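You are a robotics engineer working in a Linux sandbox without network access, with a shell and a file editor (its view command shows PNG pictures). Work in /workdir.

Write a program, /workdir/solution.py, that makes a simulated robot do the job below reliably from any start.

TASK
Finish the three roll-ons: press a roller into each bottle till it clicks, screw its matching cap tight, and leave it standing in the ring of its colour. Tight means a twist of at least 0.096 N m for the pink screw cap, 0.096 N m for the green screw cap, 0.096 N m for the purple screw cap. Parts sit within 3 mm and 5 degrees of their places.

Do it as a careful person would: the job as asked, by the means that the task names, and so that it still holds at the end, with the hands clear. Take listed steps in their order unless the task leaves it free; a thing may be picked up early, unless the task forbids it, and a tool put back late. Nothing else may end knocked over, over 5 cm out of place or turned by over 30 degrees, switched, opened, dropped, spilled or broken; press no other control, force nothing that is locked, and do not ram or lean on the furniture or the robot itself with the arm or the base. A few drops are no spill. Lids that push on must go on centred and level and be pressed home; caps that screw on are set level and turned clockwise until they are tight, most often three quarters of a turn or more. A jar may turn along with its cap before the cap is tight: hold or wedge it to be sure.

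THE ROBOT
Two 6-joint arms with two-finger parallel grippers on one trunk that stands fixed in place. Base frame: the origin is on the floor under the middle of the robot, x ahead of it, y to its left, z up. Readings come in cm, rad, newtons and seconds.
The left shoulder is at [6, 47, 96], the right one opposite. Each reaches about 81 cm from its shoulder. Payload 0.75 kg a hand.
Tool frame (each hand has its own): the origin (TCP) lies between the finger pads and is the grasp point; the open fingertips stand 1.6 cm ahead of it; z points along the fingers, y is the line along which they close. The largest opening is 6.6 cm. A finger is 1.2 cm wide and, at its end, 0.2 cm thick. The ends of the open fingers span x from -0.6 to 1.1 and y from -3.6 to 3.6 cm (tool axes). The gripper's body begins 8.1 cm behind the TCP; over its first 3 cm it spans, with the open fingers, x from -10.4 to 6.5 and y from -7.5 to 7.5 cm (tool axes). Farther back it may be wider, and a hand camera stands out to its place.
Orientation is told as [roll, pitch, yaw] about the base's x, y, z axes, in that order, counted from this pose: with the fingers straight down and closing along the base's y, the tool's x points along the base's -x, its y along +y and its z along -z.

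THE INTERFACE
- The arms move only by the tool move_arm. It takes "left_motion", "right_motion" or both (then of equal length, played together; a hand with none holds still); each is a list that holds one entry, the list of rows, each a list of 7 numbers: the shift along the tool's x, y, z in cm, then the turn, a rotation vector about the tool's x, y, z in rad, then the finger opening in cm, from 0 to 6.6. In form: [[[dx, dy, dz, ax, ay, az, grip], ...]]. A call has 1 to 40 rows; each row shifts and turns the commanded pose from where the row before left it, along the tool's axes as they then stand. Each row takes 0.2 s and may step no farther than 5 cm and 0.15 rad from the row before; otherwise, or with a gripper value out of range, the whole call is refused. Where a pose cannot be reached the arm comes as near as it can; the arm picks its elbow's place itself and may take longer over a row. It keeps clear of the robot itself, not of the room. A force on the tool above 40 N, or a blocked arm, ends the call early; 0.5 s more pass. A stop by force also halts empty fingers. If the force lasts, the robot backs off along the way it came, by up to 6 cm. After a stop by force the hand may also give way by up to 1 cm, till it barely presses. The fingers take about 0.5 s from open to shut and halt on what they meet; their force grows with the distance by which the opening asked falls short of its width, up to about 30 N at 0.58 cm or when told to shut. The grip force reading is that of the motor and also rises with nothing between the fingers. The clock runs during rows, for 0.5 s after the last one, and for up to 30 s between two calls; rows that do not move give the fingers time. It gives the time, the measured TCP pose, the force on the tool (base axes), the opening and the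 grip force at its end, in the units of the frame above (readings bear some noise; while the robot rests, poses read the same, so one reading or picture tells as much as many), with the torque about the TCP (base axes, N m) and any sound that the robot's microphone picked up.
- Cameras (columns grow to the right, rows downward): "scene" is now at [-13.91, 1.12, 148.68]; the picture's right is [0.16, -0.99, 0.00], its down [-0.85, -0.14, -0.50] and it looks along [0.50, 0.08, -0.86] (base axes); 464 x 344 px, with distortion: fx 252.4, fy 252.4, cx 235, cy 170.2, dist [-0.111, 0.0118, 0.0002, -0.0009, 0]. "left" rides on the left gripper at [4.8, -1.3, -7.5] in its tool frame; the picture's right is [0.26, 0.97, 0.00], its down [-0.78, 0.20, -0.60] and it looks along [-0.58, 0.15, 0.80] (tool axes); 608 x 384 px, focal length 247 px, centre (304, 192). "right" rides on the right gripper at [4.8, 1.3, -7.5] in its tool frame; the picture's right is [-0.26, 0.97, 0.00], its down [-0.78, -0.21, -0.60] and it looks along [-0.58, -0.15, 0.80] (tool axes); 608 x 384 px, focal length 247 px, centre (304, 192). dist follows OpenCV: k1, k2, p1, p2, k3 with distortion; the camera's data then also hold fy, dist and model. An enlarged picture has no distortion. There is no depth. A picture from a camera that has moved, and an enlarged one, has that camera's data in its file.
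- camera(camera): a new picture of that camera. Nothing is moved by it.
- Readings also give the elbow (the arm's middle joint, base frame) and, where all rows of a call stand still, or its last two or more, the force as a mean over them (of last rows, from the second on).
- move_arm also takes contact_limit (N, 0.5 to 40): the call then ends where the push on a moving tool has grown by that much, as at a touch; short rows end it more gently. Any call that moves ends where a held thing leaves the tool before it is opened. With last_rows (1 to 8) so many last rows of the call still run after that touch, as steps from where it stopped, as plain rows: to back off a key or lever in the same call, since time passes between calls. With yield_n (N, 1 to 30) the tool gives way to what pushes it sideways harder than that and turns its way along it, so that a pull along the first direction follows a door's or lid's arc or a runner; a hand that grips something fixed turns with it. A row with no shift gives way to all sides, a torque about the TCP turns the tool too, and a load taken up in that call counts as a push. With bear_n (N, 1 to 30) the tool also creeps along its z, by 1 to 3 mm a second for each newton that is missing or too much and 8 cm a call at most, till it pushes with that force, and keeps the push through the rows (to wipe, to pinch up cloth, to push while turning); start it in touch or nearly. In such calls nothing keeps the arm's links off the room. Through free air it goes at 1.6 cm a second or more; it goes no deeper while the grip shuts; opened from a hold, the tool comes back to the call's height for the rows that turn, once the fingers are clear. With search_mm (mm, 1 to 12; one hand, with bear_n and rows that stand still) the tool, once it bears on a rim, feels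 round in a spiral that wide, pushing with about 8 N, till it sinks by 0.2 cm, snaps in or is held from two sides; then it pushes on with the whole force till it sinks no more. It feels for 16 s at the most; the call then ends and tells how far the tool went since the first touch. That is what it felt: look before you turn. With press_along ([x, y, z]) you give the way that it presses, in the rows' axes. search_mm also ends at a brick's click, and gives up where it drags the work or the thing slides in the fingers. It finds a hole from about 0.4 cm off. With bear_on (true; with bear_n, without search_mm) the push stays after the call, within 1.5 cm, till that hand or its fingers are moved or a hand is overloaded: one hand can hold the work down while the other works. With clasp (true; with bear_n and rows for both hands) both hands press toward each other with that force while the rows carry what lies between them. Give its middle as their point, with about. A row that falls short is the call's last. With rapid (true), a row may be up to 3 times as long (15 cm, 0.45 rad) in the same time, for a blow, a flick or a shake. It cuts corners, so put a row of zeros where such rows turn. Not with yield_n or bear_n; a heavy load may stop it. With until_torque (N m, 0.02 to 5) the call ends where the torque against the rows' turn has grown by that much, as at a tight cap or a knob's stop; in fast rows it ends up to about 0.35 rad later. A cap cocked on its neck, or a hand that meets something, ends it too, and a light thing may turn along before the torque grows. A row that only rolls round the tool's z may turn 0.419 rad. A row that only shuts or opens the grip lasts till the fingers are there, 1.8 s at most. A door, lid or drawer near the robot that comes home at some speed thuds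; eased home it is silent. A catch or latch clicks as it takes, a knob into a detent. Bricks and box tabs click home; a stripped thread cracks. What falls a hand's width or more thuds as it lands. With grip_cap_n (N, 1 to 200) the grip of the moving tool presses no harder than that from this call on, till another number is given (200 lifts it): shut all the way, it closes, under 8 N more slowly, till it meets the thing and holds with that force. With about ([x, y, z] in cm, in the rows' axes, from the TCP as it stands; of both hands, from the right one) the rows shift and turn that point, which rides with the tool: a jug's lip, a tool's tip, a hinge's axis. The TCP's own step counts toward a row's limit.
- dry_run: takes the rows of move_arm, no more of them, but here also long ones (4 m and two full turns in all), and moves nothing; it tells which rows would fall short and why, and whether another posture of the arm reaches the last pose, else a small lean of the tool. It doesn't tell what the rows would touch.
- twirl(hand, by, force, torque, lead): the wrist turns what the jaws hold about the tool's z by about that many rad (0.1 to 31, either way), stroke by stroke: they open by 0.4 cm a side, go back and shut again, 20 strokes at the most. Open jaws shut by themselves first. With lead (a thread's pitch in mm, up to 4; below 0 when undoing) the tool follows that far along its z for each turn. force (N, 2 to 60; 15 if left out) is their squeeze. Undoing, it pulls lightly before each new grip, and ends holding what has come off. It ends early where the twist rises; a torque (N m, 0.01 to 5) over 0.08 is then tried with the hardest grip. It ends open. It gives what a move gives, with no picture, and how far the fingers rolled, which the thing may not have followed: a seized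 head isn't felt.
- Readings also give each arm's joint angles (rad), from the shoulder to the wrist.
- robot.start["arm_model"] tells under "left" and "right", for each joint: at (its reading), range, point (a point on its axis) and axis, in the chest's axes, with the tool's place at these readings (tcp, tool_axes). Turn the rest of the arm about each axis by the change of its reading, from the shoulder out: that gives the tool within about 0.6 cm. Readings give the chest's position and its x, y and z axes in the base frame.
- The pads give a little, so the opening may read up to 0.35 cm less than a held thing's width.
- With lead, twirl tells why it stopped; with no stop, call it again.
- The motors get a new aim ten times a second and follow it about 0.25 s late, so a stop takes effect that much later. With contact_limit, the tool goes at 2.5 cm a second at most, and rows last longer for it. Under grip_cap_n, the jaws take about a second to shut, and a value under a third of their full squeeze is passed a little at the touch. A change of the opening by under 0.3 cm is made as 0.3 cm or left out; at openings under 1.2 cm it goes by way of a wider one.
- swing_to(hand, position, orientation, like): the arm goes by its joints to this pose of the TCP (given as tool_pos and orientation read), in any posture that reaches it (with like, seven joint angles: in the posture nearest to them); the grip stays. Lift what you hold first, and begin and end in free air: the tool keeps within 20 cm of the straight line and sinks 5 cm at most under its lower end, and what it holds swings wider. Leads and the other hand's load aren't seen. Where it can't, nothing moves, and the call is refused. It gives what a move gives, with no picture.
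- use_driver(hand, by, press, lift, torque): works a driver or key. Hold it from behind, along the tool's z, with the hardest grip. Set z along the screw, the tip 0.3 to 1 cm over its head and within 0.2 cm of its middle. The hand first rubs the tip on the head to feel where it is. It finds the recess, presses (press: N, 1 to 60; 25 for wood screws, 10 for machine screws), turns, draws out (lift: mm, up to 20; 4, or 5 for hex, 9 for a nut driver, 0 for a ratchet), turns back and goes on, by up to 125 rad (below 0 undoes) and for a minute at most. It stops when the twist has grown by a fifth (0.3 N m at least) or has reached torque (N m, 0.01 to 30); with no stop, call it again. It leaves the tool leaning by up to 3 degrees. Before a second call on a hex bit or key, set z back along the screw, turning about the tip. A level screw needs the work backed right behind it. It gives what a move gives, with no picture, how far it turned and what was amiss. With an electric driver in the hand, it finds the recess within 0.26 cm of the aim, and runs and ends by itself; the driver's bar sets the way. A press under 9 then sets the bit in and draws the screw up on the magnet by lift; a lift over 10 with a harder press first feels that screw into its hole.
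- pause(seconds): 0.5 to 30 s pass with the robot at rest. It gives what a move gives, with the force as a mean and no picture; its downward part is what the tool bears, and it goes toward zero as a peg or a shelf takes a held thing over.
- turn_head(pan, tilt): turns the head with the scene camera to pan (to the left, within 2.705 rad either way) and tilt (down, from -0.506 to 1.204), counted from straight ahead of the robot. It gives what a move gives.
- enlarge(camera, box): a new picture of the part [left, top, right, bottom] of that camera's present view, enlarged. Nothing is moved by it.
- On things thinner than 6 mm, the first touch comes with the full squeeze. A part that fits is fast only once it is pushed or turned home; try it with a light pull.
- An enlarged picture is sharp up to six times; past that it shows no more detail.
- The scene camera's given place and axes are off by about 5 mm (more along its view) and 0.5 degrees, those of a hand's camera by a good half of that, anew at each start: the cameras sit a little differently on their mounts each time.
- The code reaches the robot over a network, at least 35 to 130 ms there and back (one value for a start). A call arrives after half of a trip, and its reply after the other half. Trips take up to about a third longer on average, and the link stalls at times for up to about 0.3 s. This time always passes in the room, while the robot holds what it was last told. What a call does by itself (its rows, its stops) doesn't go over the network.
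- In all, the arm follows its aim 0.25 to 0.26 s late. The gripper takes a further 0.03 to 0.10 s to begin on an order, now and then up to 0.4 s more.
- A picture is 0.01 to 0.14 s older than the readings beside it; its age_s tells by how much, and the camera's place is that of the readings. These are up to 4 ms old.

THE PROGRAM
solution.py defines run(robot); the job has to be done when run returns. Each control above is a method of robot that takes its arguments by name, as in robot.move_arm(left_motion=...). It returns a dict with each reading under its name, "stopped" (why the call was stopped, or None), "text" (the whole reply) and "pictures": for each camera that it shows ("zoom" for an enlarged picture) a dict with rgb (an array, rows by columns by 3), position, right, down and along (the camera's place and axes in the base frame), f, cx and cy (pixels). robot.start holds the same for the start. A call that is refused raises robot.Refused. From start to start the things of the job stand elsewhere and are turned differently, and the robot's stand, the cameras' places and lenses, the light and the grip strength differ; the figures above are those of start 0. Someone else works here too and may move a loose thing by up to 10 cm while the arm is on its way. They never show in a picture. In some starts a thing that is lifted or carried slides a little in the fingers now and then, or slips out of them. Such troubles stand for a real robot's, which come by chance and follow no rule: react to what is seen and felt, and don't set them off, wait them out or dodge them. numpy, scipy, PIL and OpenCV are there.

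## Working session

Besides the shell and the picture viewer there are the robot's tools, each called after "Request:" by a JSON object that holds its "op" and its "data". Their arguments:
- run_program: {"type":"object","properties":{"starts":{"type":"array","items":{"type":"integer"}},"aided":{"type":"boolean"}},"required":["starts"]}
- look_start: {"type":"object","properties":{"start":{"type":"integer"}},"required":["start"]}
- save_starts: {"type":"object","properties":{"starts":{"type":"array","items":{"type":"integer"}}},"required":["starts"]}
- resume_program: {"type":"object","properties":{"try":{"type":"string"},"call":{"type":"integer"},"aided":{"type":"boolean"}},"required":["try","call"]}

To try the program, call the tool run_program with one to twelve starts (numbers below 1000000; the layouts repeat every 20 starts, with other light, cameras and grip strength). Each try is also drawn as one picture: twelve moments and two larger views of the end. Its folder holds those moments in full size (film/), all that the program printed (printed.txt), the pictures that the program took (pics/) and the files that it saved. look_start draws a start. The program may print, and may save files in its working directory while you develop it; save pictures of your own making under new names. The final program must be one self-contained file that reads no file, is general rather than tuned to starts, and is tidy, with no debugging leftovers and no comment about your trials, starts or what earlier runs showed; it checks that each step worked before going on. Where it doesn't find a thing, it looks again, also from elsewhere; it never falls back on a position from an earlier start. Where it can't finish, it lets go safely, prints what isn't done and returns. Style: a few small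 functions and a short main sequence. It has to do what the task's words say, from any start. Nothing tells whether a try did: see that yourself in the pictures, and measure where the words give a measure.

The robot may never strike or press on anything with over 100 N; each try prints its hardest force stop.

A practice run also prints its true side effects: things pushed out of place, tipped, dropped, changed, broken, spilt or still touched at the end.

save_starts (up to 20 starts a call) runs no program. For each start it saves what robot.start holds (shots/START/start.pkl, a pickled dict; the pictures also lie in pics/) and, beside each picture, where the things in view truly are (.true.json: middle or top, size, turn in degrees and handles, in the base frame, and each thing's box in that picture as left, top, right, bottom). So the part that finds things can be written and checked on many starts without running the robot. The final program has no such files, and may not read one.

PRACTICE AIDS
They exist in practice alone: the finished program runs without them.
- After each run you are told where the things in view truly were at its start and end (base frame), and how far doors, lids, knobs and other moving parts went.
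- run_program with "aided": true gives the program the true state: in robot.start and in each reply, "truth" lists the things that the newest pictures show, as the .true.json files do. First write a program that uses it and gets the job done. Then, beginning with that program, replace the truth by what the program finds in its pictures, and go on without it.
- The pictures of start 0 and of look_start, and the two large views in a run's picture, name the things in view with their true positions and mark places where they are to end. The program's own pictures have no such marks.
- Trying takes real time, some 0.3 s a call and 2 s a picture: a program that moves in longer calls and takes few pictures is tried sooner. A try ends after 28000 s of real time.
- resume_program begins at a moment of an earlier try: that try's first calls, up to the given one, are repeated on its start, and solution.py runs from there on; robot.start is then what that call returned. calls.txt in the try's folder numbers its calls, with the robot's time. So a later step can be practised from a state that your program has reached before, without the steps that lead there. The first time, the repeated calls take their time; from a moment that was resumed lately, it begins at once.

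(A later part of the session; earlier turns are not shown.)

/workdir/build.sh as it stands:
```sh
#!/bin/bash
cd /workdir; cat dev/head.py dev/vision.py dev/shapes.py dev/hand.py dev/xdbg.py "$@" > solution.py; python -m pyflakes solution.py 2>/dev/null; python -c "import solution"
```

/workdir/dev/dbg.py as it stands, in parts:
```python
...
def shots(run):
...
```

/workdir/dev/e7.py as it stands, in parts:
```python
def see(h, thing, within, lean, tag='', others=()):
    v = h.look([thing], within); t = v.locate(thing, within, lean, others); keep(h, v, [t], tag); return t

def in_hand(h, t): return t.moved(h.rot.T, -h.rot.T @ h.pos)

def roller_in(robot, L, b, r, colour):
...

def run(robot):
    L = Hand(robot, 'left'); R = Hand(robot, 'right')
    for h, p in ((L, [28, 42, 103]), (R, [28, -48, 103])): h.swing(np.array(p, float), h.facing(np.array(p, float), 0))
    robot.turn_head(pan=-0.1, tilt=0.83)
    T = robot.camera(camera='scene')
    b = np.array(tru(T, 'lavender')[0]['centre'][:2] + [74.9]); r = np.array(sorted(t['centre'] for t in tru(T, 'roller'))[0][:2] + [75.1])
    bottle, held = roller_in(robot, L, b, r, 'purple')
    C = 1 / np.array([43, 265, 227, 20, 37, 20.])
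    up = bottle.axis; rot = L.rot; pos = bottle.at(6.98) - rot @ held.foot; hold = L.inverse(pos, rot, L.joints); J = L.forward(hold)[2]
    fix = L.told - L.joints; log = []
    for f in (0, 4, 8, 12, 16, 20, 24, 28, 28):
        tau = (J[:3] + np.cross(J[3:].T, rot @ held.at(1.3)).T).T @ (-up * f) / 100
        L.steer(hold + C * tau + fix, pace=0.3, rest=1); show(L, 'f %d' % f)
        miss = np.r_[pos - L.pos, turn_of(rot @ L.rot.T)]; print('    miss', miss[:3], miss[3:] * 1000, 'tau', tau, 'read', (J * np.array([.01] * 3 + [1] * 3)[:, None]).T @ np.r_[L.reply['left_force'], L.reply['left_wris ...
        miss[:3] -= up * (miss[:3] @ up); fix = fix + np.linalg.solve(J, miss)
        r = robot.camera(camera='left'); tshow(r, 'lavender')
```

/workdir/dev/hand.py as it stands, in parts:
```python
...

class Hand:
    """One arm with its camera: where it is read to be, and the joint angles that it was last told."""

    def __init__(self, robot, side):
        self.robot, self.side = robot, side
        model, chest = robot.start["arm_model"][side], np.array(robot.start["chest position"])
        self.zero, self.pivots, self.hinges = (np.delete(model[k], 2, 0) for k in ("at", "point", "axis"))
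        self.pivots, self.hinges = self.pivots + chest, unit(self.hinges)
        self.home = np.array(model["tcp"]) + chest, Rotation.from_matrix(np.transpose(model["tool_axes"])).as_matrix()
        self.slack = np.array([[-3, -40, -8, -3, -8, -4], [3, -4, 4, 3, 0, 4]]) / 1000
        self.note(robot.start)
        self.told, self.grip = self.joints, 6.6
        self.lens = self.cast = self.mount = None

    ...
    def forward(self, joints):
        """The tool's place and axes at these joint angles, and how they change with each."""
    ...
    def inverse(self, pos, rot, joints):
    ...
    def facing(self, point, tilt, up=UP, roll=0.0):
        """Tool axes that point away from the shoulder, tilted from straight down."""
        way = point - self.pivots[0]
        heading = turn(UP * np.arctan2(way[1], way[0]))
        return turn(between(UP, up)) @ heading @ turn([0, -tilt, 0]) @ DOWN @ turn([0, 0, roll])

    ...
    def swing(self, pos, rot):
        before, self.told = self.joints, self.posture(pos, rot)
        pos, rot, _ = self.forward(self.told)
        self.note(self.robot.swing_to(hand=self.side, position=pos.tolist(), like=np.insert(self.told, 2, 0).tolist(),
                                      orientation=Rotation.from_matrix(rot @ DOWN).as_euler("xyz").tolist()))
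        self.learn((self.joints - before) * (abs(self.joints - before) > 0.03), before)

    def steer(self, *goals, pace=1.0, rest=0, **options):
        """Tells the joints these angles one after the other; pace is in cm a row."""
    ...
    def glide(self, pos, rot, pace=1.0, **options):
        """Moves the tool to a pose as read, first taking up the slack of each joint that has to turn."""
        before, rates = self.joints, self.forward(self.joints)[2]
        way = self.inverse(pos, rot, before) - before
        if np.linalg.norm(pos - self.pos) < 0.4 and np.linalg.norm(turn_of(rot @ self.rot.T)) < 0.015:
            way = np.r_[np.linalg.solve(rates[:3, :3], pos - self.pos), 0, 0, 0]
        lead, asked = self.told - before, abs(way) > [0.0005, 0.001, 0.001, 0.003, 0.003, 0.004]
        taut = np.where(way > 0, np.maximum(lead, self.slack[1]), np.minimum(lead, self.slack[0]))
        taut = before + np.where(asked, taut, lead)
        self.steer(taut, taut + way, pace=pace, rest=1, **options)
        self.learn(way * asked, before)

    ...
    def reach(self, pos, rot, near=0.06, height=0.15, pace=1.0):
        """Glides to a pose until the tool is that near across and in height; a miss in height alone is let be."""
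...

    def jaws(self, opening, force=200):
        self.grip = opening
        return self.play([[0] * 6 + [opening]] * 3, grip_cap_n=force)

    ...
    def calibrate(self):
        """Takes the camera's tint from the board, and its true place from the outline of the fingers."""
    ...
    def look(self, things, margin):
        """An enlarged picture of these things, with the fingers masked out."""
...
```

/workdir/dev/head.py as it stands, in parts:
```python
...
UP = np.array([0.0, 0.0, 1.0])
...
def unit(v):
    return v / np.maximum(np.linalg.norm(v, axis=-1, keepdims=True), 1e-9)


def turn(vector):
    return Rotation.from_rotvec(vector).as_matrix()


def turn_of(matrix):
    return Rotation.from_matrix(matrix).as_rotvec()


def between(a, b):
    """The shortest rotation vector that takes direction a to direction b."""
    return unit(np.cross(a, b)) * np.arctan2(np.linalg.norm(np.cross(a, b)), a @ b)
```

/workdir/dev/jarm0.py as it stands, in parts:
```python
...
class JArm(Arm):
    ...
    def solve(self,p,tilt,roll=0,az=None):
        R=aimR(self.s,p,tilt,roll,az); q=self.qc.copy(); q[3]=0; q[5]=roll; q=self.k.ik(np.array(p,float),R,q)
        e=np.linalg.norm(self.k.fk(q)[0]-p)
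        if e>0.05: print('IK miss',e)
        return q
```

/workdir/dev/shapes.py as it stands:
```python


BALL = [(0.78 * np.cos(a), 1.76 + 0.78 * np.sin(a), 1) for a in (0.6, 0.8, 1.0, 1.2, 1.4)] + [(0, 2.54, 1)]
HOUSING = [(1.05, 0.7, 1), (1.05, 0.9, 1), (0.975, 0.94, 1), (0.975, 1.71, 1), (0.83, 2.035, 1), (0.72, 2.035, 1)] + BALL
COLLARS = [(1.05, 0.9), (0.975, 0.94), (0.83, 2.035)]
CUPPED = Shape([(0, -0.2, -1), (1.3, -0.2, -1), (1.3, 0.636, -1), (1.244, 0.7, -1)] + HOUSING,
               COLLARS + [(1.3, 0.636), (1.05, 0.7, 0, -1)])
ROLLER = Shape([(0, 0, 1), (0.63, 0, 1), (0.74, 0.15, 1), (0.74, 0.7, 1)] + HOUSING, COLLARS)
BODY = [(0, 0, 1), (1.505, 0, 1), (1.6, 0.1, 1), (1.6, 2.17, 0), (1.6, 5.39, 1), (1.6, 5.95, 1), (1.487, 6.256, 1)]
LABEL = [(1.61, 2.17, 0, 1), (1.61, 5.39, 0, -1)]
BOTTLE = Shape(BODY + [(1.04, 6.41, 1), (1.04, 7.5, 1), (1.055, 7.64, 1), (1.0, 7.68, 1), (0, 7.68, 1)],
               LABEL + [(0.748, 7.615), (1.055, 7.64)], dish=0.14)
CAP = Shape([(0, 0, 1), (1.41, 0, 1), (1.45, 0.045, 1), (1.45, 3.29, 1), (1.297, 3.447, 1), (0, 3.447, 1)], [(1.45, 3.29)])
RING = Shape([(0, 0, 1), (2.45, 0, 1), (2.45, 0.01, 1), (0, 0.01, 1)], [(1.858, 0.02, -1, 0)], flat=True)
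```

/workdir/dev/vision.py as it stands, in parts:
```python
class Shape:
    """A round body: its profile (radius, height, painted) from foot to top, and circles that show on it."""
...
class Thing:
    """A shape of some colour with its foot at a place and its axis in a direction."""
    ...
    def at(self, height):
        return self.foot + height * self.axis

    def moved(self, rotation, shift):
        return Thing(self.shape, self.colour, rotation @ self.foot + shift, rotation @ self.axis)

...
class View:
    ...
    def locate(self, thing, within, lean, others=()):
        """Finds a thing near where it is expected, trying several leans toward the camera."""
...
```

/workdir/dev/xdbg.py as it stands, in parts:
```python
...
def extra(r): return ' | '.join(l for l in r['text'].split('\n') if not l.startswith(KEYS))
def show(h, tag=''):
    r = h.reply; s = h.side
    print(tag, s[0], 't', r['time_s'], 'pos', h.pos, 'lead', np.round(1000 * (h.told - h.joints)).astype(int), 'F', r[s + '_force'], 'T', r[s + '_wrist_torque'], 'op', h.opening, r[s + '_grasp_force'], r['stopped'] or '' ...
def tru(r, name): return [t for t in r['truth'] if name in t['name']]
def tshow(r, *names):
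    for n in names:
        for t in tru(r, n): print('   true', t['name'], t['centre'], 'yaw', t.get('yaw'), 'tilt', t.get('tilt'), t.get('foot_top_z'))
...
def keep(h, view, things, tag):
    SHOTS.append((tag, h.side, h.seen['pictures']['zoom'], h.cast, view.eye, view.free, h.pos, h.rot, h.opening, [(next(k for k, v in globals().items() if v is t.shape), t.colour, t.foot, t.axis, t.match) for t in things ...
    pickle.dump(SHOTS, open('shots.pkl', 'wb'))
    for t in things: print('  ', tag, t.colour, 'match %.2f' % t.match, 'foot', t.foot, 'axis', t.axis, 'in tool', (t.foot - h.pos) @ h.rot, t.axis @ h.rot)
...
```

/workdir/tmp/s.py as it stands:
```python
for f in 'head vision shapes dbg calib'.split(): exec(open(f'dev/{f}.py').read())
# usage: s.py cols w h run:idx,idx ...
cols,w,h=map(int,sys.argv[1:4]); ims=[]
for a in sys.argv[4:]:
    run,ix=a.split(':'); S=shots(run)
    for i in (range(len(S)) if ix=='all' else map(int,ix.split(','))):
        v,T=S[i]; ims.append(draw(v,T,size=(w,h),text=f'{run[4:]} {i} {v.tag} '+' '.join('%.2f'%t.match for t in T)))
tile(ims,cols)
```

```bash
cd /workdir
cat >> dev/shapes.py <<'E'
LOADED = Shape(BODY + [(1.04, 6.41, 1)] + [(r, z + 6.98, 0) for r, z, _ in HOUSING],
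               LABEL + [(1.05, 7.68, 0, 1), (0.83, 9.015)])
TRUNK = Shape(BODY + [(1.04, 6.41, 1), (0, 6.41, 1)], LABEL)
E
python - <<'E'
s=open('dev/hand.py').read()
s=s.replace('''    def jaws(''','''    def press(self, pos, rot, point, force, fix):
        """Leans on a point that lies at a pose's tool; fix is the joint offset that keeps the soft arm from drifting."""
        hold = self.inverse(pos, rot, self.joints)
        rates = self.forward(hold)[2]
        twist = np.r_[force, np.cross(point - pos, force)] @ rates / 100
        return hold + twist / STIFFNESS + fix

    def drift(self, pos, rot, up):
        miss = pos - self.pos
        return np.linalg.solve(self.forward(self.joints)[2], np.r_[miss - up * (miss @ up), turn_of(rot @ self.rot.T)])

    def jaws(''')
s=s.replace("\n\nclass Hand:","STIFFNESS = np.array([45, 300, 330, 20, 50, 20])\n\n\nclass Hand:").replace("]])\nSTIFF","]])\nSTIFF")
open('dev/hand.py','w').write(s)
s=open('dev/e7.py').read()
a=s.index("def run(robot)")
s=s[:a]+'''
def press_home(L, bottle, held):
    up = bottle.axis; rot = L.rot; pos = bottle.at(6.98) - rot @ held.foot; fix = L.told - L.joints
    for f in (0, 5, 10, 15, 20, 25, 30):
        L.steer(L.press(pos, rot, bottle.at(8), -up * f, fix), pace=0.3, rest=1); fix = fix + L.drift(pos, rot, up)
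        if 'snap' in L.reply['text']: break
    show(L, 'pressed %d' % f)
    L.steer(L.press(pos, rot, bottle.at(8), -up * 0, fix), pace=0.5)
    L.jaws(4.5); L.glide(L.pos + up * 6, rot, 2)
    return Thing(LOADED, bottle.colour, bottle.foot, bottle.axis)

def park(h):
    p = np.array([28, 42 if h.side == 'left' else -48, 103.]); h.swing(p, h.facing(p, 0))

def cap_on(robot, R, c, b, colour, tilt):
    cap = Thing(CAP, colour, c); bottle = Thing(LOADED, colour, b); rot = R.facing(c, tilt)
    R.swing(c + [0, 0, 18], rot); R.swing(cap.at(4.5) - rot[:, 2] * 4, rot)
    if R.mount is None: R.calibrate(); print('mount', R.mount, R.cast)
    R.jaws(5.5)
    cap = see(R, cap, 3, 0.1, 'cap'); pad = np.array([0.25, 0, 0.7])
    for back in (3, 0):
        rot = R.facing(c, tilt, cap.axis)
        R.reach(cap.at(2.2) - rot @ (pad + [0, 0, back]), rot, 0.1, 0.5 if back else 0.2)
        cap = see(R, cap, 0.8, 0.03, 'cap')
    R.jaws(0); show(R, 'shut')
    held = in_hand(R, cap)
    R.glide(R.pos + cap.axis * 2, rot); held = in_hand(R, see(R, held.moved(R.rot, R.pos), 0.8, 0.05, 'held'))
    R.swing(R.pos + UP * 13, rot); rot = R.facing(b, tilt)
    R.swing(bottle.at(12.5) - rot @ held.foot, rot)
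    bottle = see(R, bottle, 2.5, 0.1, 'bottle', [held.moved(R.rot, R.pos)])
    for hgt in (10.4, 9.5, 8.3):
        rot = turn(between(R.rot @ held.axis, bottle.axis)) @ R.rot
        R.reach(bottle.at(hgt) - rot @ held.foot, rot, 0.08, 0.4)
        t = held.moved(R.rot, R.pos); v = R.look([t, bottle], 0.6); t = v.locate(t, 0.5, 0.03); bottle = v.locate(bottle, 1, 0.03, [t]); keep(R, v, [t, bottle], 'over')
        held = in_hand(R, t); print('rel', t.foot - bottle.at((t.foot - bottle.foot) @ bottle.axis), (t.foot - bottle.foot) @ bottle.axis)
    for hgt in (7.6, 7.2, 6.9, 6.6):
        R.glide(bottle.at(hgt) - rot @ held.foot, rot, 0.3); show(R, 'down %.1f' % hgt)
        h = (R.pos + R.rot @ held.foot - bottle.foot) @ bottle.axis; print('  height', h)
        if h > hgt + 0.3: break
    r = robot.camera(camera='right'); tshow(r, colour, 'lavender')
    R.jaws(5); R.glide(R.pos + bottle.axis * 2 - rot[:, 2] * 3, rot, 1.5)
    t = Thing(CAP, colour, bottle.at(h), bottle.axis); v = R.look([t, bottle], 0.8); t = v.locate(t, 0.8, 0.05); bottle = v.locate(bottle, 1, 0.03, [t]); keep(R, v, [t, bottle], 'set')
    print('rel', t.foot - bottle.at((t.foot - bottle.foot) @ bottle.axis), (t.foot - bottle.foot) @ bottle.axis); tshow(R.seen, colour, 'lavender')
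    R.swing(R.pos + UP * 6, rot); park(R)

def over_cap(robot, L, b, colour, roll):
    bottle = Thing(TRUNK, colour, b); cap = Thing(CAP, colour, b + [0, 0, 7])
    L.swing(b + [0, 0, 20], L.facing(b, 0, UP, roll)); L.jaws(5); L.swing(b + [0, 0, 14], L.facing(b, 0, UP, roll))
    for hgt, within, lean in ((5.6, 2.5, 0.1), (2.9, 0.8, 0.03), (None, 0.6, 0.03)):
        v = L.look([cap, bottle], within); new = v.locate(cap, within, lean); bottle = v.locate(Thing(TRUNK, colour, new.at(-7), new.axis), 1, 0.04, [new]); cap = new; keep(L, v, [cap, bottle], 'top')
        print('rel', cap.foot - bottle.at((cap.foot - bottle.foot) @ bottle.axis), (cap.foot - bottle.foot) @ bottle.axis)
        if hgt:
            rot = L.facing(b, 0, bottle.axis, roll); L.reach(cap.at(hgt), rot, 0.06, 0.4 if hgt > 5 else 0.2)
    return cap, bottle

def run(robot):
    L = Hand(robot, 'left'); R = Hand(robot, 'right')
    park(L); park(R)
    robot.turn_head(pan=-0.1, tilt=0.83)
    T = robot.camera(camera='scene')
    b = np.array(tru(T, 'lavender')[0]['centre'][:2] + [74.9]); r = np.array(sorted(t['centre'] for t in tru(T, 'roller'))[0][:2] + [75.1])
    c = np.array(tru(T, 'purple')[0]['centre'][:2] + [74.9])
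    bottle, held = roller_in(robot, L, b, r, 'purple')
    press_home(L, bottle, held); park(L)
    cap_on(robot, R, c, b, 'purple', 0.52)
    cap, bottle = over_cap(robot, L, b, 'purple', -2.0)
    L.jaws(0); show(L, 'shut'); tshow(robot.camera(camera='left'), 'purple', 'lavender')
    up = bottle.axis; pos = L.pos; fix = L.told - L.joints
    for roll in np.arange(-2.0, 2.9, 0.4):
        rot = L.facing(b, 0, up, roll); pos = pos + up * ((L.pos - pos) @ up)
        L.steer(L.press(pos, rot, pos, -up * 4, fix), pace=0.5); fix = fix + L.drift(pos, rot, up) * [1, 1, 1, 1, 1, 0]; show(L, 'roll %.1f' % roll)
        tshow(robot.camera(camera='left'), 'purple', 'lavender')
'''
open('dev/e8.py','w').write(s)
E
./build.sh dev/e8.py
```

```text
(no output)
```

Request:
{"op": "run_program", "data": {"starts": [0], "aided": true}}

```text
start 0: the program ran to its end; ended at 144 s after 127 calls; force stops 0; side effects: cap purple is still touched; picture: runs/012_start0/film.png
truly, at the start (base frame, cm): counter stand middle [56.5, -4.4, 76.2], turned -47.0 degrees; rose bottle middle [40.4, 16.8, 78.7], turned -47.0 degrees; mint bottle middle [48.2, 8.3, 78.7], turned -47.0 degrees; lavender bottle middle [39.5, 8.2, 78.7], turned -47.0 degrees; roller middle [30.0, 5.2, 76.4], turned -47.0 degrees; pink screw cap middle [64.0, -28.1, 76.6], turned -47.0 degrees; roller middle [33.7, 1.1, 76.4], turned -47.0 degrees; green screw cap middle [73.4, -22.8, 76.6], turned -47.0 degrees; roller middle [37.5, -2.9, 76.4], turned -47.0 degrees; purple screw cap middle [64.0, -19.2, 76.6], turned -47.0 degrees; roll-on kit board middle [53.9, -6.8, 74.9], turned -47.0 degrees
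truly, at the end (base frame, cm): counter stand middle [56.6, -4.4, 76.2], turned -48.0 degrees; rose bottle middle [40.5, 16.8, 78.7], turned -48.0 degrees; mint bottle middle [48.3, 8.3, 78.7], turned -47.0 degrees; lavender bottle middle [39.8, 7.0, 79.2], turned 40.0 degrees; pink screw cap middle [64.0, -28.1, 76.6], turned -47.0 degrees; roller middle [33.8, 1.1, 76.4], turned -47.0 degrees; green screw cap middle [73.4, -22.8, 76.6], turned -47.0 degrees; roller middle [37.5, -2.9, 76.4], turned -47.0 degrees; purple screw cap middle [40.0, 7.2, 83.9], turned 71.0 degrees; roll-on kit board middle [54.0, -6.8, 74.9], turned -47.0 degrees; roll-on leaflet middle [81.0, 14.6, 87.3], turned -48.0 degrees
[75.3, 83.1]
roll -0.4 l t 131.6 pos [39.7   6.71 84.99] lead [  1 -24  -7  -1   1  -6] F [-0.8, 1.2, -0.9] T [-0.08, -0.15, -0.01] op 2.76 29.5  
   true purple screw cap [39.6, 7.2, 83.9] yaw -106.0 tilt 1 [82.2, 85.7]
   true lavender bottle [39.7, 7.2, 79.2] yaw -137.0 tilt 1 [75.3, 83.1]
roll -0.0 l t 133.1 pos [39.79  6.74 84.98] lead [  0 -25  -5  -1   1  -9] F [2.6, -4.1, -0.7] T [0.11, 0.11, 0.02] op 2.76 30.2  
   true purple screw cap [39.8, 7.2, 83.9] yaw -129.0 tilt 2 [82.1, 85.7]
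   true lavender bottle [39.9, 7.2, 79.1] yaw -160.0 tilt 2 [75.2, 83.0]
roll 0.4 l t 134.6 pos [39.71  6.81 84.88] lead [ -3 -27  -4   2  -2 -13] F [0.7, -1.5, -1.5] T [-0.01, 0.06, 0.06] op 2.76 29.6  
   true purple screw cap [39.7, 7.3, 83.8] yaw -152.0 tilt 2 [82.0, 85.6]
   true lavender bottle [39.8, 7.3, 79.0] yaw 177.0 tilt 2 [75.1, 83.0]
roll 0.8 l t 136.1 pos [39.77  6.75 84.87] lead [ -3 -26  -3  -1  -4 -10] F [-1.4, 1.8, -1.4] T [-0.04, -0.08, -0.03] op 2.76 30.3  
   true purple screw cap [39.8, 7.2, 83.8] yaw -174.0 tilt 3 [82.0, 85.6]
   true lavender bottle [39.9, 7.1, 79.0] yaw 155.0 tilt 3 [75.1, 83.0]
roll 1.2 l t 137.7 pos [39.79  6.84 84.88] lead [ -2 -26  -3  -1  -6  -3] F [0.5, -0.2, -1.2] T [0.11, 0.08, 0.04] op 2.76 30.3  
   true purple screw cap [39.9, 7.3, 83.8] yaw 162.0 tilt 3 [81.9, 85.7]
   true lavender bottle [40.0, 7.1, 79.0] yaw 131.0 tilt 3 [75.1, 83.0]
roll 1.6 l t 139.2 pos [39.88  6.75 84.87] lead [ -1 -25  -5  -1   2  -7] F [2.6, -4.2, -0.6] T [0.14, 0.1, 0.0] op 2.76 30.2  
   true purple screw cap [40.0, 7.2, 83.8] yaw 140.0 tilt 3 [81.9, 85.6]
   true lavender bottle [40.0, 6.9, 79.0] yaw 109.0 tilt 3 [75.1, 83.0]
roll 2.0 l t 140.7 pos [39.81  6.91 84.87] lead [ -1 -24  -6   1  -1  -6] F [-0.1, -0.3, -1.4] T [0.08, 0.06, 0.04] op 2.76 29.5  
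   true purple screw cap [39.9, 7.3, 83.8] yaw 117.0 tilt 3 [81.9, 85.6]
   true lavender bottle [39.9, 7.1, 79.0] yaw 86.0 tilt 3 [75.1, 83.0]
roll 2.4 l t 142.2 pos [39.78  6.83 84.9 ] lead [  0 -23  -7  -2  -2  -5] F [-1.5, 3.3, -2.0] T [-0.02, -0.09, -0.01] op 2.76 30.1  
   true purple screw cap [39.9, 7.2, 83.8] yaw 94.0 tilt 3 [82.0, 85.7]
   true lavender bottle [39.8, 6.9, 79.1] yaw 63.0 tilt 3 [75.1, 83.0]
roll 2.8 l t 143.7 pos [39.83  6.8  85.01] lead [  1 -23  -4  -2  -6  -6] F [-1.2, 1.1, -1.2] T [0.01, -0.02, 0.0] op 2.76 30.1  
   true purple screw cap [40.0, 7.2, 83.9] yaw 71.0 tilt 3 [82.1, 85.8]
   true lavender bottle [39.8, 6.9, 79.2] yaw 40.0 tilt 3 [75.2, 83.1]
```

```bash
cd /workdir; d=$(ls -d runs/*_start0 | tail -1); sed -n '/pressed/,$p' $d/printed.txt | cut -c1-200 | head -70
```

```text
pressed 30 l t 56.0 pos [39.43  7.88 84.27] lead [ 0 20  3 -4  2  1] F [-2.5, 2.2, 12.8] T [-0.04, -0.08, -0.01] op 1.92 30.4  heard: snap
mount [-0.07  0.03  0.48] [ 0.01 -0.  ]
   cap purple match 0.98 foot [ 63.83 -19.39  74.78] axis [0.02 0.01 1.  ] in tool [ 1.94 -0.2   7.5 ] [-0.51 -0.   -0.86]
   cap purple match 0.99 foot [ 63.85 -19.37  74.79] axis [0.02 0.01 1.  ] in tool [1.33 0.07 5.51] [-0.5  -0.   -0.87]
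   cap purple match 0.97 foot [ 63.9  -19.35  74.78] axis [0.02 0.01 1.  ] in tool [ 1.18 -0.05  2.56] [-0.49  0.   -0.87]
shut r t 76.4 pos [ 63.79 -19.26  77.71] lead [  1 -11  -8   3  -6  -2] F [-5.4, -4.0, 1.0] T [0.08, -0.07, -0.01] op 2.72 29.9  
   held purple match 0.95 foot [ 63.27 -19.39  75.1 ] axis [0.05 0.02 1.  ] in tool [ 1.24 -0.    2.57] [-0.49  0.   -0.87]
   bottle purple match 0.75 foot [39.57  6.6  74.69] axis [0.03 0.03 1.  ] in tool [ 7.19 -0.75 12.08] [-0.51 -0.01 -0.86]
   over purple match 1.00 foot [39.94  6.98 85.08] axis [0.03 0.02 1.  ] in tool [ 1.24 -0.    2.57] [-0.49  0.   -0.87]
   over purple match 0.83 foot [39.61  6.54 74.74] axis [0.02 0.03 1.  ] in tool [ 6.48 -0.16 11.51] [-0.5   0.02 -0.87]
rel [ 0.09  0.1  -0.01] 10.359201475426909
   over purple match 1.00 foot [39.8   6.77 84.14] axis [0.03 0.03 1.  ] in tool [ 1.24 -0.    2.57] [-0.49  0.   -0.87]
   over purple match 0.93 foot [39.62  6.58 74.78] axis [0.02 0.03 1.  ] in tool [ 5.76 -0.02 10.77] [-0.49  0.   -0.87]
rel [-0.05 -0.08  0.  ] 9.368968884590004
   over purple match 0.98 foot [39.82  6.8  82.89] axis [0.03 0.03 1.  ] in tool [ 1.24 -0.    2.57] [-0.49  0.   -0.87]
   over purple match 0.79 foot [39.83  6.75 74.75] axis [-0.01  0.01  1.  ] in tool [ 4.99 -0.1   9.8 ] [-0.46  0.02 -0.89]
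rel [ 0.04 -0.04  0.  ] 8.147272995795328
down 7.6 r t 96.3 pos [39.8   6.71 85.34] lead [ 0 -5 -2  1 -2  4] F [0.4, 2.2, 3.3] T [-0.14, 0.11, 0.0] op 2.72 29.7  
  height 7.740904961270015
down 7.2 r t 97.7 pos [39.69  6.71 84.61] lead [-1 -6 -5  4  0 -5] F [1.1, 2.1, 3.3] T [-0.12, 0.0, 0.01] op 2.72 29.3  
  height 7.01174604800975
down 6.9 r t 99.1 pos [39.71  6.74 84.6 ] lead [ -2  -2 -18   4   3  -5] F [-1.5, -1.5, 2.3] T [-0.15, 0.11, 0.05] op 2.72 30.0  
  height 7.002128519523472
down 6.6 r t 100.9 pos [39.75  6.81 84.61] lead [ 0  4  2 -5 -6  3] F [-0.2, 0.2, 9.8] T [-0.37, 0.13, -0.04] op 2.72 30.2  
  height 7.0131079423508895
   true purple screw cap [39.7, 7.2, 83.5] yaw -15.0 tilt 1 [81.8, 85.3]
   true lavender bottle [39.7, 7.2, 78.8] yaw -49.0 tilt 1 [74.9, 82.6]
   set purple match 0.97 foot [39.65  6.73 81.72] axis [0.01 0.02 1.  ] in tool [2.08 0.26 7.19] [-0.48  0.   -0.88]
   set purple match 0.85 foot [39.76  6.76 74.68] axis [-0.01  0.01  1.  ] in tool [ 5.24  0.16 13.48] [-0.46  0.01 -0.89]
rel [-0.06 -0.09  0.  ] 7.040265059156574
   true purple screw cap [39.7, 7.2, 83.5] yaw -15.0 tilt 0 [81.8, 85.3]
   true lavender bottle [39.7, 7.2, 78.7] yaw -49.0 tilt 0 [74.9, 82.6]
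   top purple match 0.85 foot [40.08  7.1  81.5 ] axis [-0.06 -0.02  1.  ] in tool [ 0.92 -1.21  7.14] [ 0.04  0.05 -1.  ]
   top purple match 0.86 foot [40.65  7.61 74.53] axis [-0.09 -0.08  0.99] in tool [ 0.21 -1.59 14.11] [ 0.11  0.05 -0.99]
rel [0.03 0.06 0.01] 7.01120816095145
   top purple match 0.96 foot [39.96  6.88 81.78] axis [-0.06 -0.01  1.  ] in tool [ 0.7  -0.09  5.12] [-0.07  0.01 -1.  ]
   top purple match 0.90 foot [40.42  7.03 74.85] axis [-0.07 -0.02  1.  ] in tool [ 1.14 -0.16 12.05] [-0.07  0.01 -1.  ]
rel [-0.01 -0.04 -0.  ] 6.9490485842791605
   top purple match 0.74 foot [39.89  7.43 81.11] axis [-0.06 -0.02  1.  ] in tool [-0.37  0.26  3.5 ] [-0.   -0.01 -1.  ]
   top purple match 0.64 foot [40.27  7.17 74.1 ] axis [-0.05 -0.    1.  ] in tool [-0.    0.18 10.51] [-0.01 -0.01 -1.  ]
rel [-0.   0.3  0. ] 7.014920920951633
shut l t 124.2 pos [39.81  6.8  84.65] lead [ -3 -38   4   2  -6  -4] F [2.4, -3.0, -2.0] T [-0.04, 0.0, 0.01] op 2.76 30.3  
   true purple screw cap [39.8, 7.2, 83.5] yaw -14.0 tilt 1 [81.8, 85.3]
   true lavender bottle [39.7, 7.2, 78.8] yaw -49.0 tilt 1 [74.9, 82.7]
roll -2.0 l t 125.3 pos [39.87  6.96 84.61] lead [ -3 -28  -1   4   1  -4] F [5.1, -7.3, 4.4] T [0.15, -0.01, 0.04] op 2.76 29.6  
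   true purple screw cap [39.9, 7.3, 83.5] yaw -14.0 tilt 2 [81.7, 85.3]
   true lavender bottle [39.7, 7.3, 78.8] yaw -49.0 tilt 2 [74.9, 82.7]
roll -1.6 l t 127.1 pos [39.82  6.94 84.62] lead [  0 -22 -10   0   6  -2] F [-0.6, 0.4, -0.3] T [-0.07, -0.1, 0.0] op 2.76 30.2  
   true purple screw cap [39.8, 7.3, 83.5] yaw -37.0 tilt 1 [81.8, 85.3]
   true lavender bottle [39.7, 7.3, 78.8] yaw -68.0 tilt 1 [74.9, 82.7]
roll -1.2 l t 128.6 pos [39.84  6.92 84.87] lead [  2 -18  -9   0  -2  -5] F [-4.9, 5.5, -1.3] T [-0.04, -0.09, 0.03] op 2.76 30.3  
   true purple screw cap [39.8, 7.3, 83.8] yaw -60.0 tilt 1 [82.1, 85.6]
   true lavender bottle [39.7, 7.3, 79.1] yaw -91.0 tilt 1 [75.2, 83.0]
roll -0.8 l t 130.1 pos [39.82  6.78 85.01] lead [  2 -20  -8   2   0  -5] F [-2.9, 3.0, -0.6] T [-0.03, -0.06, 0.04] op 2.76 29.8  
   true purple screw cap [39.7, 7.2, 83.9] yaw -83.0 tilt 1 [82.2, 85.7]
   true lavender bottle [39.7, 7.2, 79.2] yaw -114.0 tilt 1 [75.3, 83.1]
roll -0.4 l t 131.6 pos [39.7   6.71 84.99] lead [  1 -24  -7  -1   1  -6] F [-0.8, 1.2, -0.9] T [-0.08, -0.15, -0.01] op 2.76 29.5  
   true purple screw cap [39.6, 7.2, 83.9] yaw -106.0 tilt 1 [82.2, 85.7]
   true lavender bottle [39.7, 7.2, 79.2] yaw -137.0 tilt 1 [75.3, 83.1]
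roll -0.0 l t 133.1 pos [39.79  6.74 84.98] lead [  0 -25  -5  -1   1  -9] F [2.6, -4.1, -0.7] T [0.11, 0.11, 0.02] op 2.76 30.2  
   true purple screw cap [39.8, 7.2, 83.9] yaw -129.0 tilt 2 [82.1, 85.7]
   true lavender bottle [39.9, 7.2, 79.1] yaw -160.0 tilt 2 [75.2, 83.0]
roll 0.4 l t 134.6 pos [39.71  6.81 84.88] lead [ -3 -27  -4   2  -2 -13] F [0.7, -1.5, -1.5] T [-0.01, 0.06, 0.06] op 2.76 29.6  
   true purple screw cap [39.7, 7.3, 83.8] yaw -152.0 tilt 2 [82.0, 85.6]
   true lavender bottle [39.8, 7.3, 79.0] yaw 177.0 tilt 2 [75.1, 83.0]
roll 0.8 l t 136.1 pos [39.77  6.75 84.87] lead [ -3 -26  -3  -1  -4 -10] F [-1.4, 1.8, -1.4] T [-0.04, -0.08, -0.03] op 2.76 30.3  
   true purple screw cap [39.8, 7.2, 83.8] yaw -174.0 tilt 3 [82.0, 85.6]
   true lavender bottle [39.9, 7.1, 79.0] yaw 155.0 tilt 3 [75.1, 83.0]
roll 1.2 l t 137.7 pos [39.79  6.84 84.88] lead [ -2 -26  -3  -1  -6  -3] F [0.5, -0.2, -1.2] T [0.11, 0.08, 0.04] op 2.76 30.3  
   true purple screw cap [39.9, 7.3, 83.8] yaw 162.0 tilt 3 [81.9, 85.7]
```

```bash
cd /workdir; grep -n "swing" runs/012_start0/calls.txt | tail -5; python - <<'E'
s=open('dev/hand.py').read()
a=s.index('    def press('); b=s.index('    def jaws(')
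s=s[:a]+'''    def press(self, pos, rot, force, pace=0.3, **options):
        """Holds a pose while pushing with a force; the aim is bent by as much as the soft joints give."""
        hold = self.inverse(pos, rot, self.joints)
        rates = self.forward(hold)[2]
        if self.bias is None:
            self.bias = np.r_[self.told[0] - self.joints[0], self.slack[1, 1], self.slack.mean(0)[2:]]
        self.steer(hold + self.bias + force @ rates[:3] / 100 / STIFFNESS, pace=pace, rest=1, **options)
        miss, twist = pos - self.pos, turn_of(rot @ self.rot.T)
        miss, twist = (v - unit(force) * (v @ unit(force)) for v in (miss, twist))
        self.bias = self.bias + np.clip(0.7 * np.linalg.solve(rates, np.r_[miss, twist]), -0.01, 0.01)

'''+s[b:]
s=s.replace("self.lens = self.cast = self.mount = None","self.lens = self.cast = self.mount = self.bias = None")
s=s.replace("        before, rates = self.joints, self.forward(self.joints)[2]\n","        before, rates, self.bias = self.joints, self.forward(self.joints)[2], None\n")
open('dev/hand.py','w').write(s)
s=open('dev/e8.py').read()
s=s.replace('''L.steer(L.press(pos, rot, bottle.at(8), -up * f, fix), pace=0.3, rest=1); fix = fix + L.drift(pos, rot, up)''','''L.press(pos, rot, -up * f); show(L, 'press %d' % f)''').replace("(0, 5, 10, 15, 20, 25, 30)","(1, 5, 10, 15, 20, 25, 30)")
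s=s.replace("L.steer(L.press(pos, rot, bottle.at(8), -up * 0, fix), pace=0.5)","L.press(pos, rot, -up * 0.1)")
s=s[:s.index('def run(robot)')]
open('dev/lib1.py','w').write(s)
E
cat > dev/e9.py <<'E'


def run(robot):
    L = Hand(robot, 'left'); b = np.array([39.7, 7.2, 74.9]); L.swing(b + [0, 0, 20], L.facing(b, 0)); L.calibrate()
    cap, bottle = over_cap(robot, L, b, 'purple', -2.9)
    L.jaws(0); show(L, 'shut'); tshow(robot.camera(camera='left'), 'purple', 'lavender')
    up = bottle.axis; pos = L.pos
    for f, roll in [(4, -2.9), (10, -2.9)] + [(10, r) for r in (-2.5, -2.1)] + [(20, r) for r in np.arange(-2.1, 3.0, 0.5)]:
        rot = L.facing(b, 0, up, roll); pos = pos + up * ((L.pos - pos) @ up)
        L.press(pos, rot, -up * f); show(L, 'f %d roll %.1f' % (f, roll))
        r = robot.camera(camera='left'); c, t = tru(r, 'purple')[0], tru(r, 'lavender')[0]; print('      ', c['centre'], t['centre'], 'tilt', t['tilt'], 'yaw', t['yaw'], 'rel', (c['yaw'] - t['yaw']) % 360)
E
./build.sh dev/lib1.py dev/e9.py
```

```text
66:66 80.8 s swing_to
87:87 107.5 s swing_to
88:88 109.5 s swing_to
89:89 111.8 s swing_to
91:91 114.0 s swing_to
```

Request:
{"op": "resume_program", "data": {"try": "012_start0", "call": 88, "aided": true}}

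```text
start 0: the program ran to its end; ended at 162 s after 50 calls; force stops 0; side effects: cap purple is still touched; picture: runs/013_start0/film.png
truly, at the start (base frame, cm): counter stand middle [56.5, -4.4, 76.2], turned -47.0 degrees; rose bottle middle [40.4, 16.8, 78.7], turned -47.0 degrees; mint bottle middle [48.2, 8.3, 78.7], turned -47.0 degrees; lavender bottle middle [39.5, 8.2, 78.7], turned -47.0 degrees; roller middle [30.0, 5.2, 76.4], turned -47.0 degrees; pink screw cap middle [64.0, -28.1, 76.6], turned -47.0 degrees; roller middle [33.7, 1.1, 76.4], turned -47.0 degrees; green screw cap middle [73.4, -22.8, 76.6], turned -47.0 degrees; roller middle [37.5, -2.9, 76.4], turned -47.0 degrees; purple screw cap middle [64.0, -19.2, 76.6], turned -47.0 degrees; roll-on kit board middle [53.9, -6.8, 74.9], turned -47.0 degrees
truly, at the end (base frame, cm): counter stand middle [56.6, -4.4, 76.2], turned -48.0 degrees; rose bottle middle [40.5, 16.8, 78.7], turned -48.0 degrees; lavender bottle middle [39.9, 7.3, 78.7], turned -56.0 degrees; pink screw cap middle [64.0, -28.1, 76.6], turned -47.0 degrees; roller middle [33.8, 1.1, 76.4], turned -47.0 degrees; green screw cap middle [73.5, -22.8, 76.6], turned -47.0 degrees; roller middle [37.5, -2.9, 76.4], turned -47.0 degrees; purple screw cap middle [39.9, 7.3, 83.2], turned 12.0 degrees; roll-on kit board middle [54.0, -6.8, 74.9], turned -47.0 degrees; roll-on leaflet middle [81.0, 14.6, 87.3], turned -48.0 degrees
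 0.05, 0.04] op 2.76 29.5  
       [39.8, 7.3, 83.5] [39.7, 7.3, 78.8] tilt 1 yaw -50.0 rel 13.0
f 10 roll -2.1 l t 140.2 pos [39.74  6.92 84.39] lead [ -1  10  -1  -3   5 -10] F [-1.6, 0.6, 9.3] T [-0.21, -0.01, 0.05] op 2.76 29.9  
       [39.7, 7.3, 83.5] [39.7, 7.3, 78.8] tilt 0 yaw -52.0 rel 352.0
f 20 roll -2.1 l t 142.1 pos [39.74  6.95 84.36] lead [-6 27  8 -4  3  0] F [-2.8, 1.4, 17.9] T [-0.1, -0.05, -0.01] op 2.76 29.2  
       [39.7, 7.3, 83.5] [39.7, 7.3, 78.7] tilt 0 yaw -52.0 rel 351.0
f 20 roll -1.6 l t 144.0 pos [39.76  6.97 84.31] lead [-4 28  7 -6  2 -7] F [-2.6, 0.5, 17.3] T [-0.16, 0.13, 0.09] op 2.76 29.8  
       [39.7, 7.3, 83.4] [39.7, 7.3, 78.7] tilt 0 yaw -52.0 rel 323.0
f 20 roll -1.1 l t 145.9 pos [39.77  6.97 84.28] lead [-2 28  7 -8  1 -6] F [-4.1, 3.4, 16.6] T [-0.18, 0.12, 0.08] op 2.76 29.4  
       [39.7, 7.3, 83.4] [39.7, 7.3, 78.7] tilt 0 yaw -53.0 rel 295.0
f 20 roll -0.6 l t 147.8 pos [39.78  6.94 84.26] lead [-2 28  8 -8 -1 -7] F [-4.1, 3.4, 16.6] T [-0.11, 0.15, 0.04] op 2.76 29.9  
       [39.7, 7.4, 83.4] [39.7, 7.3, 78.7] tilt 0 yaw -53.0 rel 267.0
f 20 roll -0.1 l t 149.7 pos [39.78  6.87 84.26] lead [-3 26 12 -5 -4 -4] F [-0.2, -1.5, 18.7] T [0.14, 0.28, 0.1] op 2.76 29.4  
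       [39.7, 7.4, 83.4] [39.7, 7.3, 78.7] tilt 0 yaw -53.0 rel 238.0
f 20 roll 0.4 l t 151.7 pos [39.77  6.86 84.22] lead [-4 24 14 -3 -5 -9] F [-0.8, -0.2, 20.6] T [0.11, 0.3, 0.08] op 2.76 29.8  
       [39.7, 7.4, 83.4] [39.7, 7.3, 78.7] tilt 0 yaw -54.0 rel 210.0
f 20 roll 0.9 l t 153.6 pos [39.75  6.83 84.19] lead [-4 24 15 -3 -4 -7] F [-1.7, -0.2, 18.5] T [0.05, 0.06, 0.05] op 2.76 29.6  
       [39.8, 7.3, 83.3] [39.7, 7.3, 78.7] tilt 0 yaw -54.0 rel 181.0
f 20 roll 1.4 l t 155.5 pos [39.74  6.86 84.16] lead [-3 23 16 -6 -6 -4] F [-0.4, -2.3, 21.0] T [0.2, 0.22, 0.03] op 2.76 29.7  
       [39.8, 7.3, 83.3] [39.8, 7.3, 78.7] tilt 0 yaw -54.0 rel 153.0
f 20 roll 1.9 l t 157.4 pos [39.76  6.89 84.12] lead [-3 24 15 -5 -4 -8] F [0.3, -3.7, 24.3] T [0.2, 0.27, 0.11] op 2.76 29.8  
       [39.8, 7.3, 83.3] [39.8, 7.3, 78.7] tilt 0 yaw -55.0 rel 125.0
f 20 roll 2.4 l t 159.5 pos [39.75  6.91 84.09] lead [-4 24 13 -4 -4 -7] F [-2.4, 1.5, 19.8] T [0.03, 0.08, 0.08] op 2.76 28.7  
       [39.8, 7.3, 83.3] [39.8, 7.3, 78.7] tilt 0 yaw -55.0 rel 96.0
f 20 roll 2.9 l t 161.4 pos [39.82  6.92 84.05] lead [-2 25 11 -5  0  1] F [-1.1, 0.2, 23.4] T [0.01, 0.0, 0.07] op 2.76 29.4  
       [39.9, 7.3, 83.2] [39.9, 7.3, 78.7] tilt 0 yaw -56.0 rel 68.0
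```

```bash
cd /workdir; tail -2 runs/013_start0/calls.txt; cat > dev/e9.py <<'E'


def run(robot):
    L = Hand(robot, 'left'); b = np.array([39.8, 7.3, 74.9]); up = L.rot @ [0, 0, -1.]; L.grip = 0
    L.told = L.joints + np.array([-2, 25, 11, -5, 0, 1]) / 1000; L.slack[1, 1] = -5e-3
    for stroke in range(2):
        pos = L.pos; rot = L.facing(b, 0, up, 2.9)
        L.press(pos, rot, -up * 1); L.jaws(4.2); L.glide(pos, L.facing(b, 0, up, 0)); L.reach(pos, L.facing(b, 0, up, -2.9)); L.jaws(0)
        for f, roll in [(10, -2.9)] + [(22, r) for r in np.arange(-2.9, 3.0, 0.58)]:
            rot = L.facing(b, 0, up, roll); pos = pos + up * ((L.pos - pos) @ up)
            L.press(pos, rot, -up * f)
            r = robot.camera(camera='left'); c, t = tru(r, 'purple')[0], tru(r, 'lavender')[0]; print('%.1f' % roll, L.pos, int(1000 * (L.told - L.joints)[5]), 'Fz', L.reply['left_force'][2], 'Tz', L.reply['left_wrist_torque'][2], c['centre'], t['centre'], 'tilt', t['tilt'], 'yaw', t['yaw'], 'rel', (c['yaw'] - t['yaw']) % 360, extra(L.reply))
E
./build.sh dev/lib1.py dev/e9.py
```

```text
137 161.4 s move_arm
138 161.5 s camera
```

Request:
{"op": "resume_program", "data": {"try": "013_start0", "call": 137, "aided": true}}

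```text
start 0: the program ran to its end; ended at 248 s after 60 calls; force stops 0; side effects: cap purple is still touched; picture: runs/014_start0/film.png
truly, at the start (base frame, cm): counter stand middle [56.5, -4.4, 76.2], turned -47.0 degrees; rose bottle middle [40.4, 16.8, 78.7], turned -47.0 degrees; mint bottle middle [48.2, 8.3, 78.7], turned -47.0 degrees; lavender bottle middle [39.5, 8.2, 78.7], turned -47.0 degrees; roller middle [30.0, 5.2, 76.4], turned -47.0 degrees; pink screw cap middle [64.0, -28.1, 76.6], turned -47.0 degrees; roller middle [33.7, 1.1, 76.4], turned -47.0 degrees; green screw cap middle [73.4, -22.8, 76.6], turned -47.0 degrees; roller middle [37.5, -2.9, 76.4], turned -47.0 degrees; purple screw cap middle [64.0, -19.2, 76.6], turned -47.0 degrees; roll-on kit board middle [53.9, -6.8, 74.9], turned -47.0 degrees
truly, at the end (base frame, cm): counter stand middle [56.6, -4.4, 76.2], turned -48.0 degrees; rose bottle middle [40.5, 16.8, 78.7], turned -48.0 degrees; lavender bottle middle [39.9, 7.5, 78.7], turned -143.0 degrees; pink screw cap middle [64.0, -28.1, 76.6], turned -47.0 degrees; roller middle [33.8, 1.2, 76.4], turned -47.0 degrees; green screw cap middle [73.5, -22.8, 76.6], turned -47.0 degrees; roller middle [37.5, -2.9, 76.4], turned -47.0 degrees; purple screw cap middle [39.9, 7.5, 83.1], turned 71.0 degrees; roll-on kit board middle [54.0, -6.8, 74.9], turned -47.0 degrees; roll-on leaflet middle [81.0, 14.6, 87.3], turned -48.0 degrees
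7] tilt 0 yaw -56.0 rel 67.0 
-2.9 [39.88  6.95 83.99] 0 Fz 22.7 Tz 0.03 [39.9, 7.3, 83.2] [39.9, 7.2, 78.7] tilt 0 yaw -56.0 rel 68.0 
-2.3 [39.88  6.97 83.96] -10 Fz 22.2 Tz 0.1 [39.9, 7.3, 83.2] [39.9, 7.3, 78.7] tilt 0 yaw -56.0 rel 35.0 
-1.7 [39.92  6.97 83.93] -4 Fz 23.8 Tz 0.08 [39.8, 7.3, 83.2] [39.9, 7.3, 78.7] tilt 0 yaw -56.0 rel 2.0 
-1.2 [39.94  6.98 83.91] -4 Fz 24.2 Tz 0.09 [39.8, 7.4, 83.2] [39.9, 7.3, 78.7] tilt 1 yaw -57.0 rel 329.0 
-0.6 [39.92  6.98 83.89] -3 Fz 18.9 Tz 0.07 [39.8, 7.4, 83.1] [39.8, 7.4, 78.7] tilt 1 yaw -57.0 rel 296.0 
0.0 [39.88  7.01 83.85] -5 Fz 24.0 Tz 0.1 [39.8, 7.5, 83.1] [39.8, 7.4, 78.7] tilt 1 yaw -58.0 rel 264.0 
0.6 [39.86  7.02 83.81] -8 Fz 25.8 Tz 0.12 [39.8, 7.5, 83.1] [39.8, 7.5, 78.7] tilt 0 yaw -59.0 rel 232.0 
1.2 [39.85  7.06 83.79] -12 Fz 25.2 Tz 0.17 [39.9, 7.5, 83.1] [39.9, 7.5, 78.7] tilt 0 yaw -73.0 rel 214.0 
1.7 [39.91  7.14 83.78] -19 Fz 26.4 Tz 0.21 [40.0, 7.6, 83.1] [40.0, 7.6, 78.7] tilt 0 yaw -106.0 rel 214.0 
2.3 [39.92  7.14 83.77] -9 Fz 24.1 Tz 0.13 [40.0, 7.6, 83.1] [40.0, 7.5, 78.7] tilt 0 yaw -139.0 rel 213.0 
2.9 [39.88  7.12 83.77] -9 Fz 22.4 Tz 0.12 [39.9, 7.5, 83.1] [40.0, 7.5, 78.7] tilt 0 yaw -172.0 rel 213.0 
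-2.9 [39.97  7.15 83.77] 5 Fz 14.9 Tz 0.05 [40.0, 7.4, 83.1] [40.0, 7.4, 78.7] tilt 0 yaw -174.0 rel 214.0 
-2.9 [40.02  7.17 83.75] 10 Fz 25.3 Tz 0.0 [40.1, 7.5, 83.0] [40.0, 7.4, 78.7] tilt 0 yaw -174.0 rel 214.0 
-2.3 [40.2   7.29 83.77] -5 Fz 21.5 Tz 0.15 [40.2, 7.6, 83.1] [40.2, 7.5, 78.7] tilt 0 yaw 155.0 rel 213.0 
-1.7 [40.02  7.13 83.71] -3 Fz 24.6 Tz 0.16 [39.9, 7.4, 83.1] [39.9, 7.4, 78.7] tilt 1 yaw 122.0 rel 214.0 
-1.2 [39.92  7.27 83.7 ] -10 Fz 24.6 Tz 0.23 [39.8, 7.6, 83.1] [39.8, 7.6, 78.7] tilt 0 yaw 90.0 rel 213.0 
-0.6 [39.87  7.25 83.69] -6 Fz 24.9 Tz 0.18 [39.7, 7.7, 83.1] [39.7, 7.7, 78.7] tilt 0 yaw 56.0 rel 214.0 
0.0 [39.92  7.15 83.7 ] -7 Fz 23.7 Tz 0.18 [39.8, 7.7, 83.1] [39.8, 7.7, 78.7] tilt 0 yaw 23.0 rel 214.0 
0.6 [39.92  7.08 83.66] 0 Fz 27.4 Tz 0.17 [39.9, 7.6, 83.0] [39.9, 7.6, 78.7] tilt 0 yaw -10.0 rel 213.0 
1.2 [39.93  7.08 83.65] -7 Fz 27.3 Tz 0.19 [40.0, 7.6, 83.1] [40.0, 7.6, 78.7] tilt 0 yaw -43.0 rel 214.0 
1.7 [39.87  7.05 83.65] -6 Fz 24.4 Tz 0.23 [40.0, 7.5, 83.1] [40.0, 7.5, 78.7] tilt 0 yaw -76.0 rel 213.0 
2.3 [39.85  7.11 83.62] -4 Fz 25.2 Tz 0.19 [39.9, 7.5, 83.1] [39.9, 7.5, 78.7] tilt 0 yaw -110.0 rel 214.0 
2.9 [39.86  7.13 83.61] -3 Fz 22.7 Tz 0.24 [39.9, 7.5, 83.1] [39.9, 7.5, 78.7] tilt 0 yaw -143.0 rel 214.0
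```

```bash
cd /workdir
cat > dev/e9.py <<'E'


def run(robot):
    L = Hand(robot, 'left'); b = np.array([39.8, 7.3, 74.9]); up = L.rot @ [0, 0, -1.]; L.grip = 0
    L.told = L.joints + np.array([-2, 25, 11, -5, 0, 1]) / 1000; L.slack[1, 1] = -5e-3
    pos = L.pos; rot = L.facing(b, 0, up, 2.9)
    L.press(pos, rot, -up * 1); L.jaws(4.2); L.glide(pos, L.facing(b, 0, up, 0)); L.reach(pos, L.facing(b, 0, up, -2.9))
    T = []
    for roll in np.arange(-2.7, -1, .2): L.steer(L.told + [0, 0, 0, 0, 0, .2], rest=0); T.append(L.reply['left_wrist_torque'][2])
    print('free', T, np.mean(T)); T = []
    for roll in np.arange(-2.7, -1, .2): L.steer(L.told - [0, 0, 0, 0, 0, .2], rest=4); T.append(L.reply['left_wrist_torque'][2])
    print('free back', T, np.mean(T)); print(L.reply['text'])
    L.jaws(0); roll = -2.9
    def step(f, d, n):
        nonlocal roll, pos
        T = []; F = []
        for i in range(n):
            roll += d; rot = L.facing(b, 0, up, roll); pos = pos + up * ((L.pos - pos) @ up)
            L.press(pos, rot, -up * f); T.append(L.reply['left_wrist_torque'][2]); F.append(L.reply['left_force'][2])
        r = robot.camera(camera='left'); c, t = tru(r, 'purple')[0], tru(r, 'lavender')[0]; P = [robot.pause(seconds=1)['left_wrist_torque'][2] for _ in range(3)]
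        print(f, '%.1f' % roll, 'Fz %.1f' % np.mean(F), 'Tz', T, '%.3f' % np.mean(T), P, 'yaw', t['yaw'], 'rel', (c['yaw'] - t['yaw']) % 360, extra(L.reply))
    step(10, 0, 2); step(12, .4, 4); step(12, .3, 5)
    for f in (12, 12, 16, 20, 25, 30, 34): step(f, .07, 5)
E
./build.sh dev/lib1.py dev/e9.py
```

```text
(no output)
```

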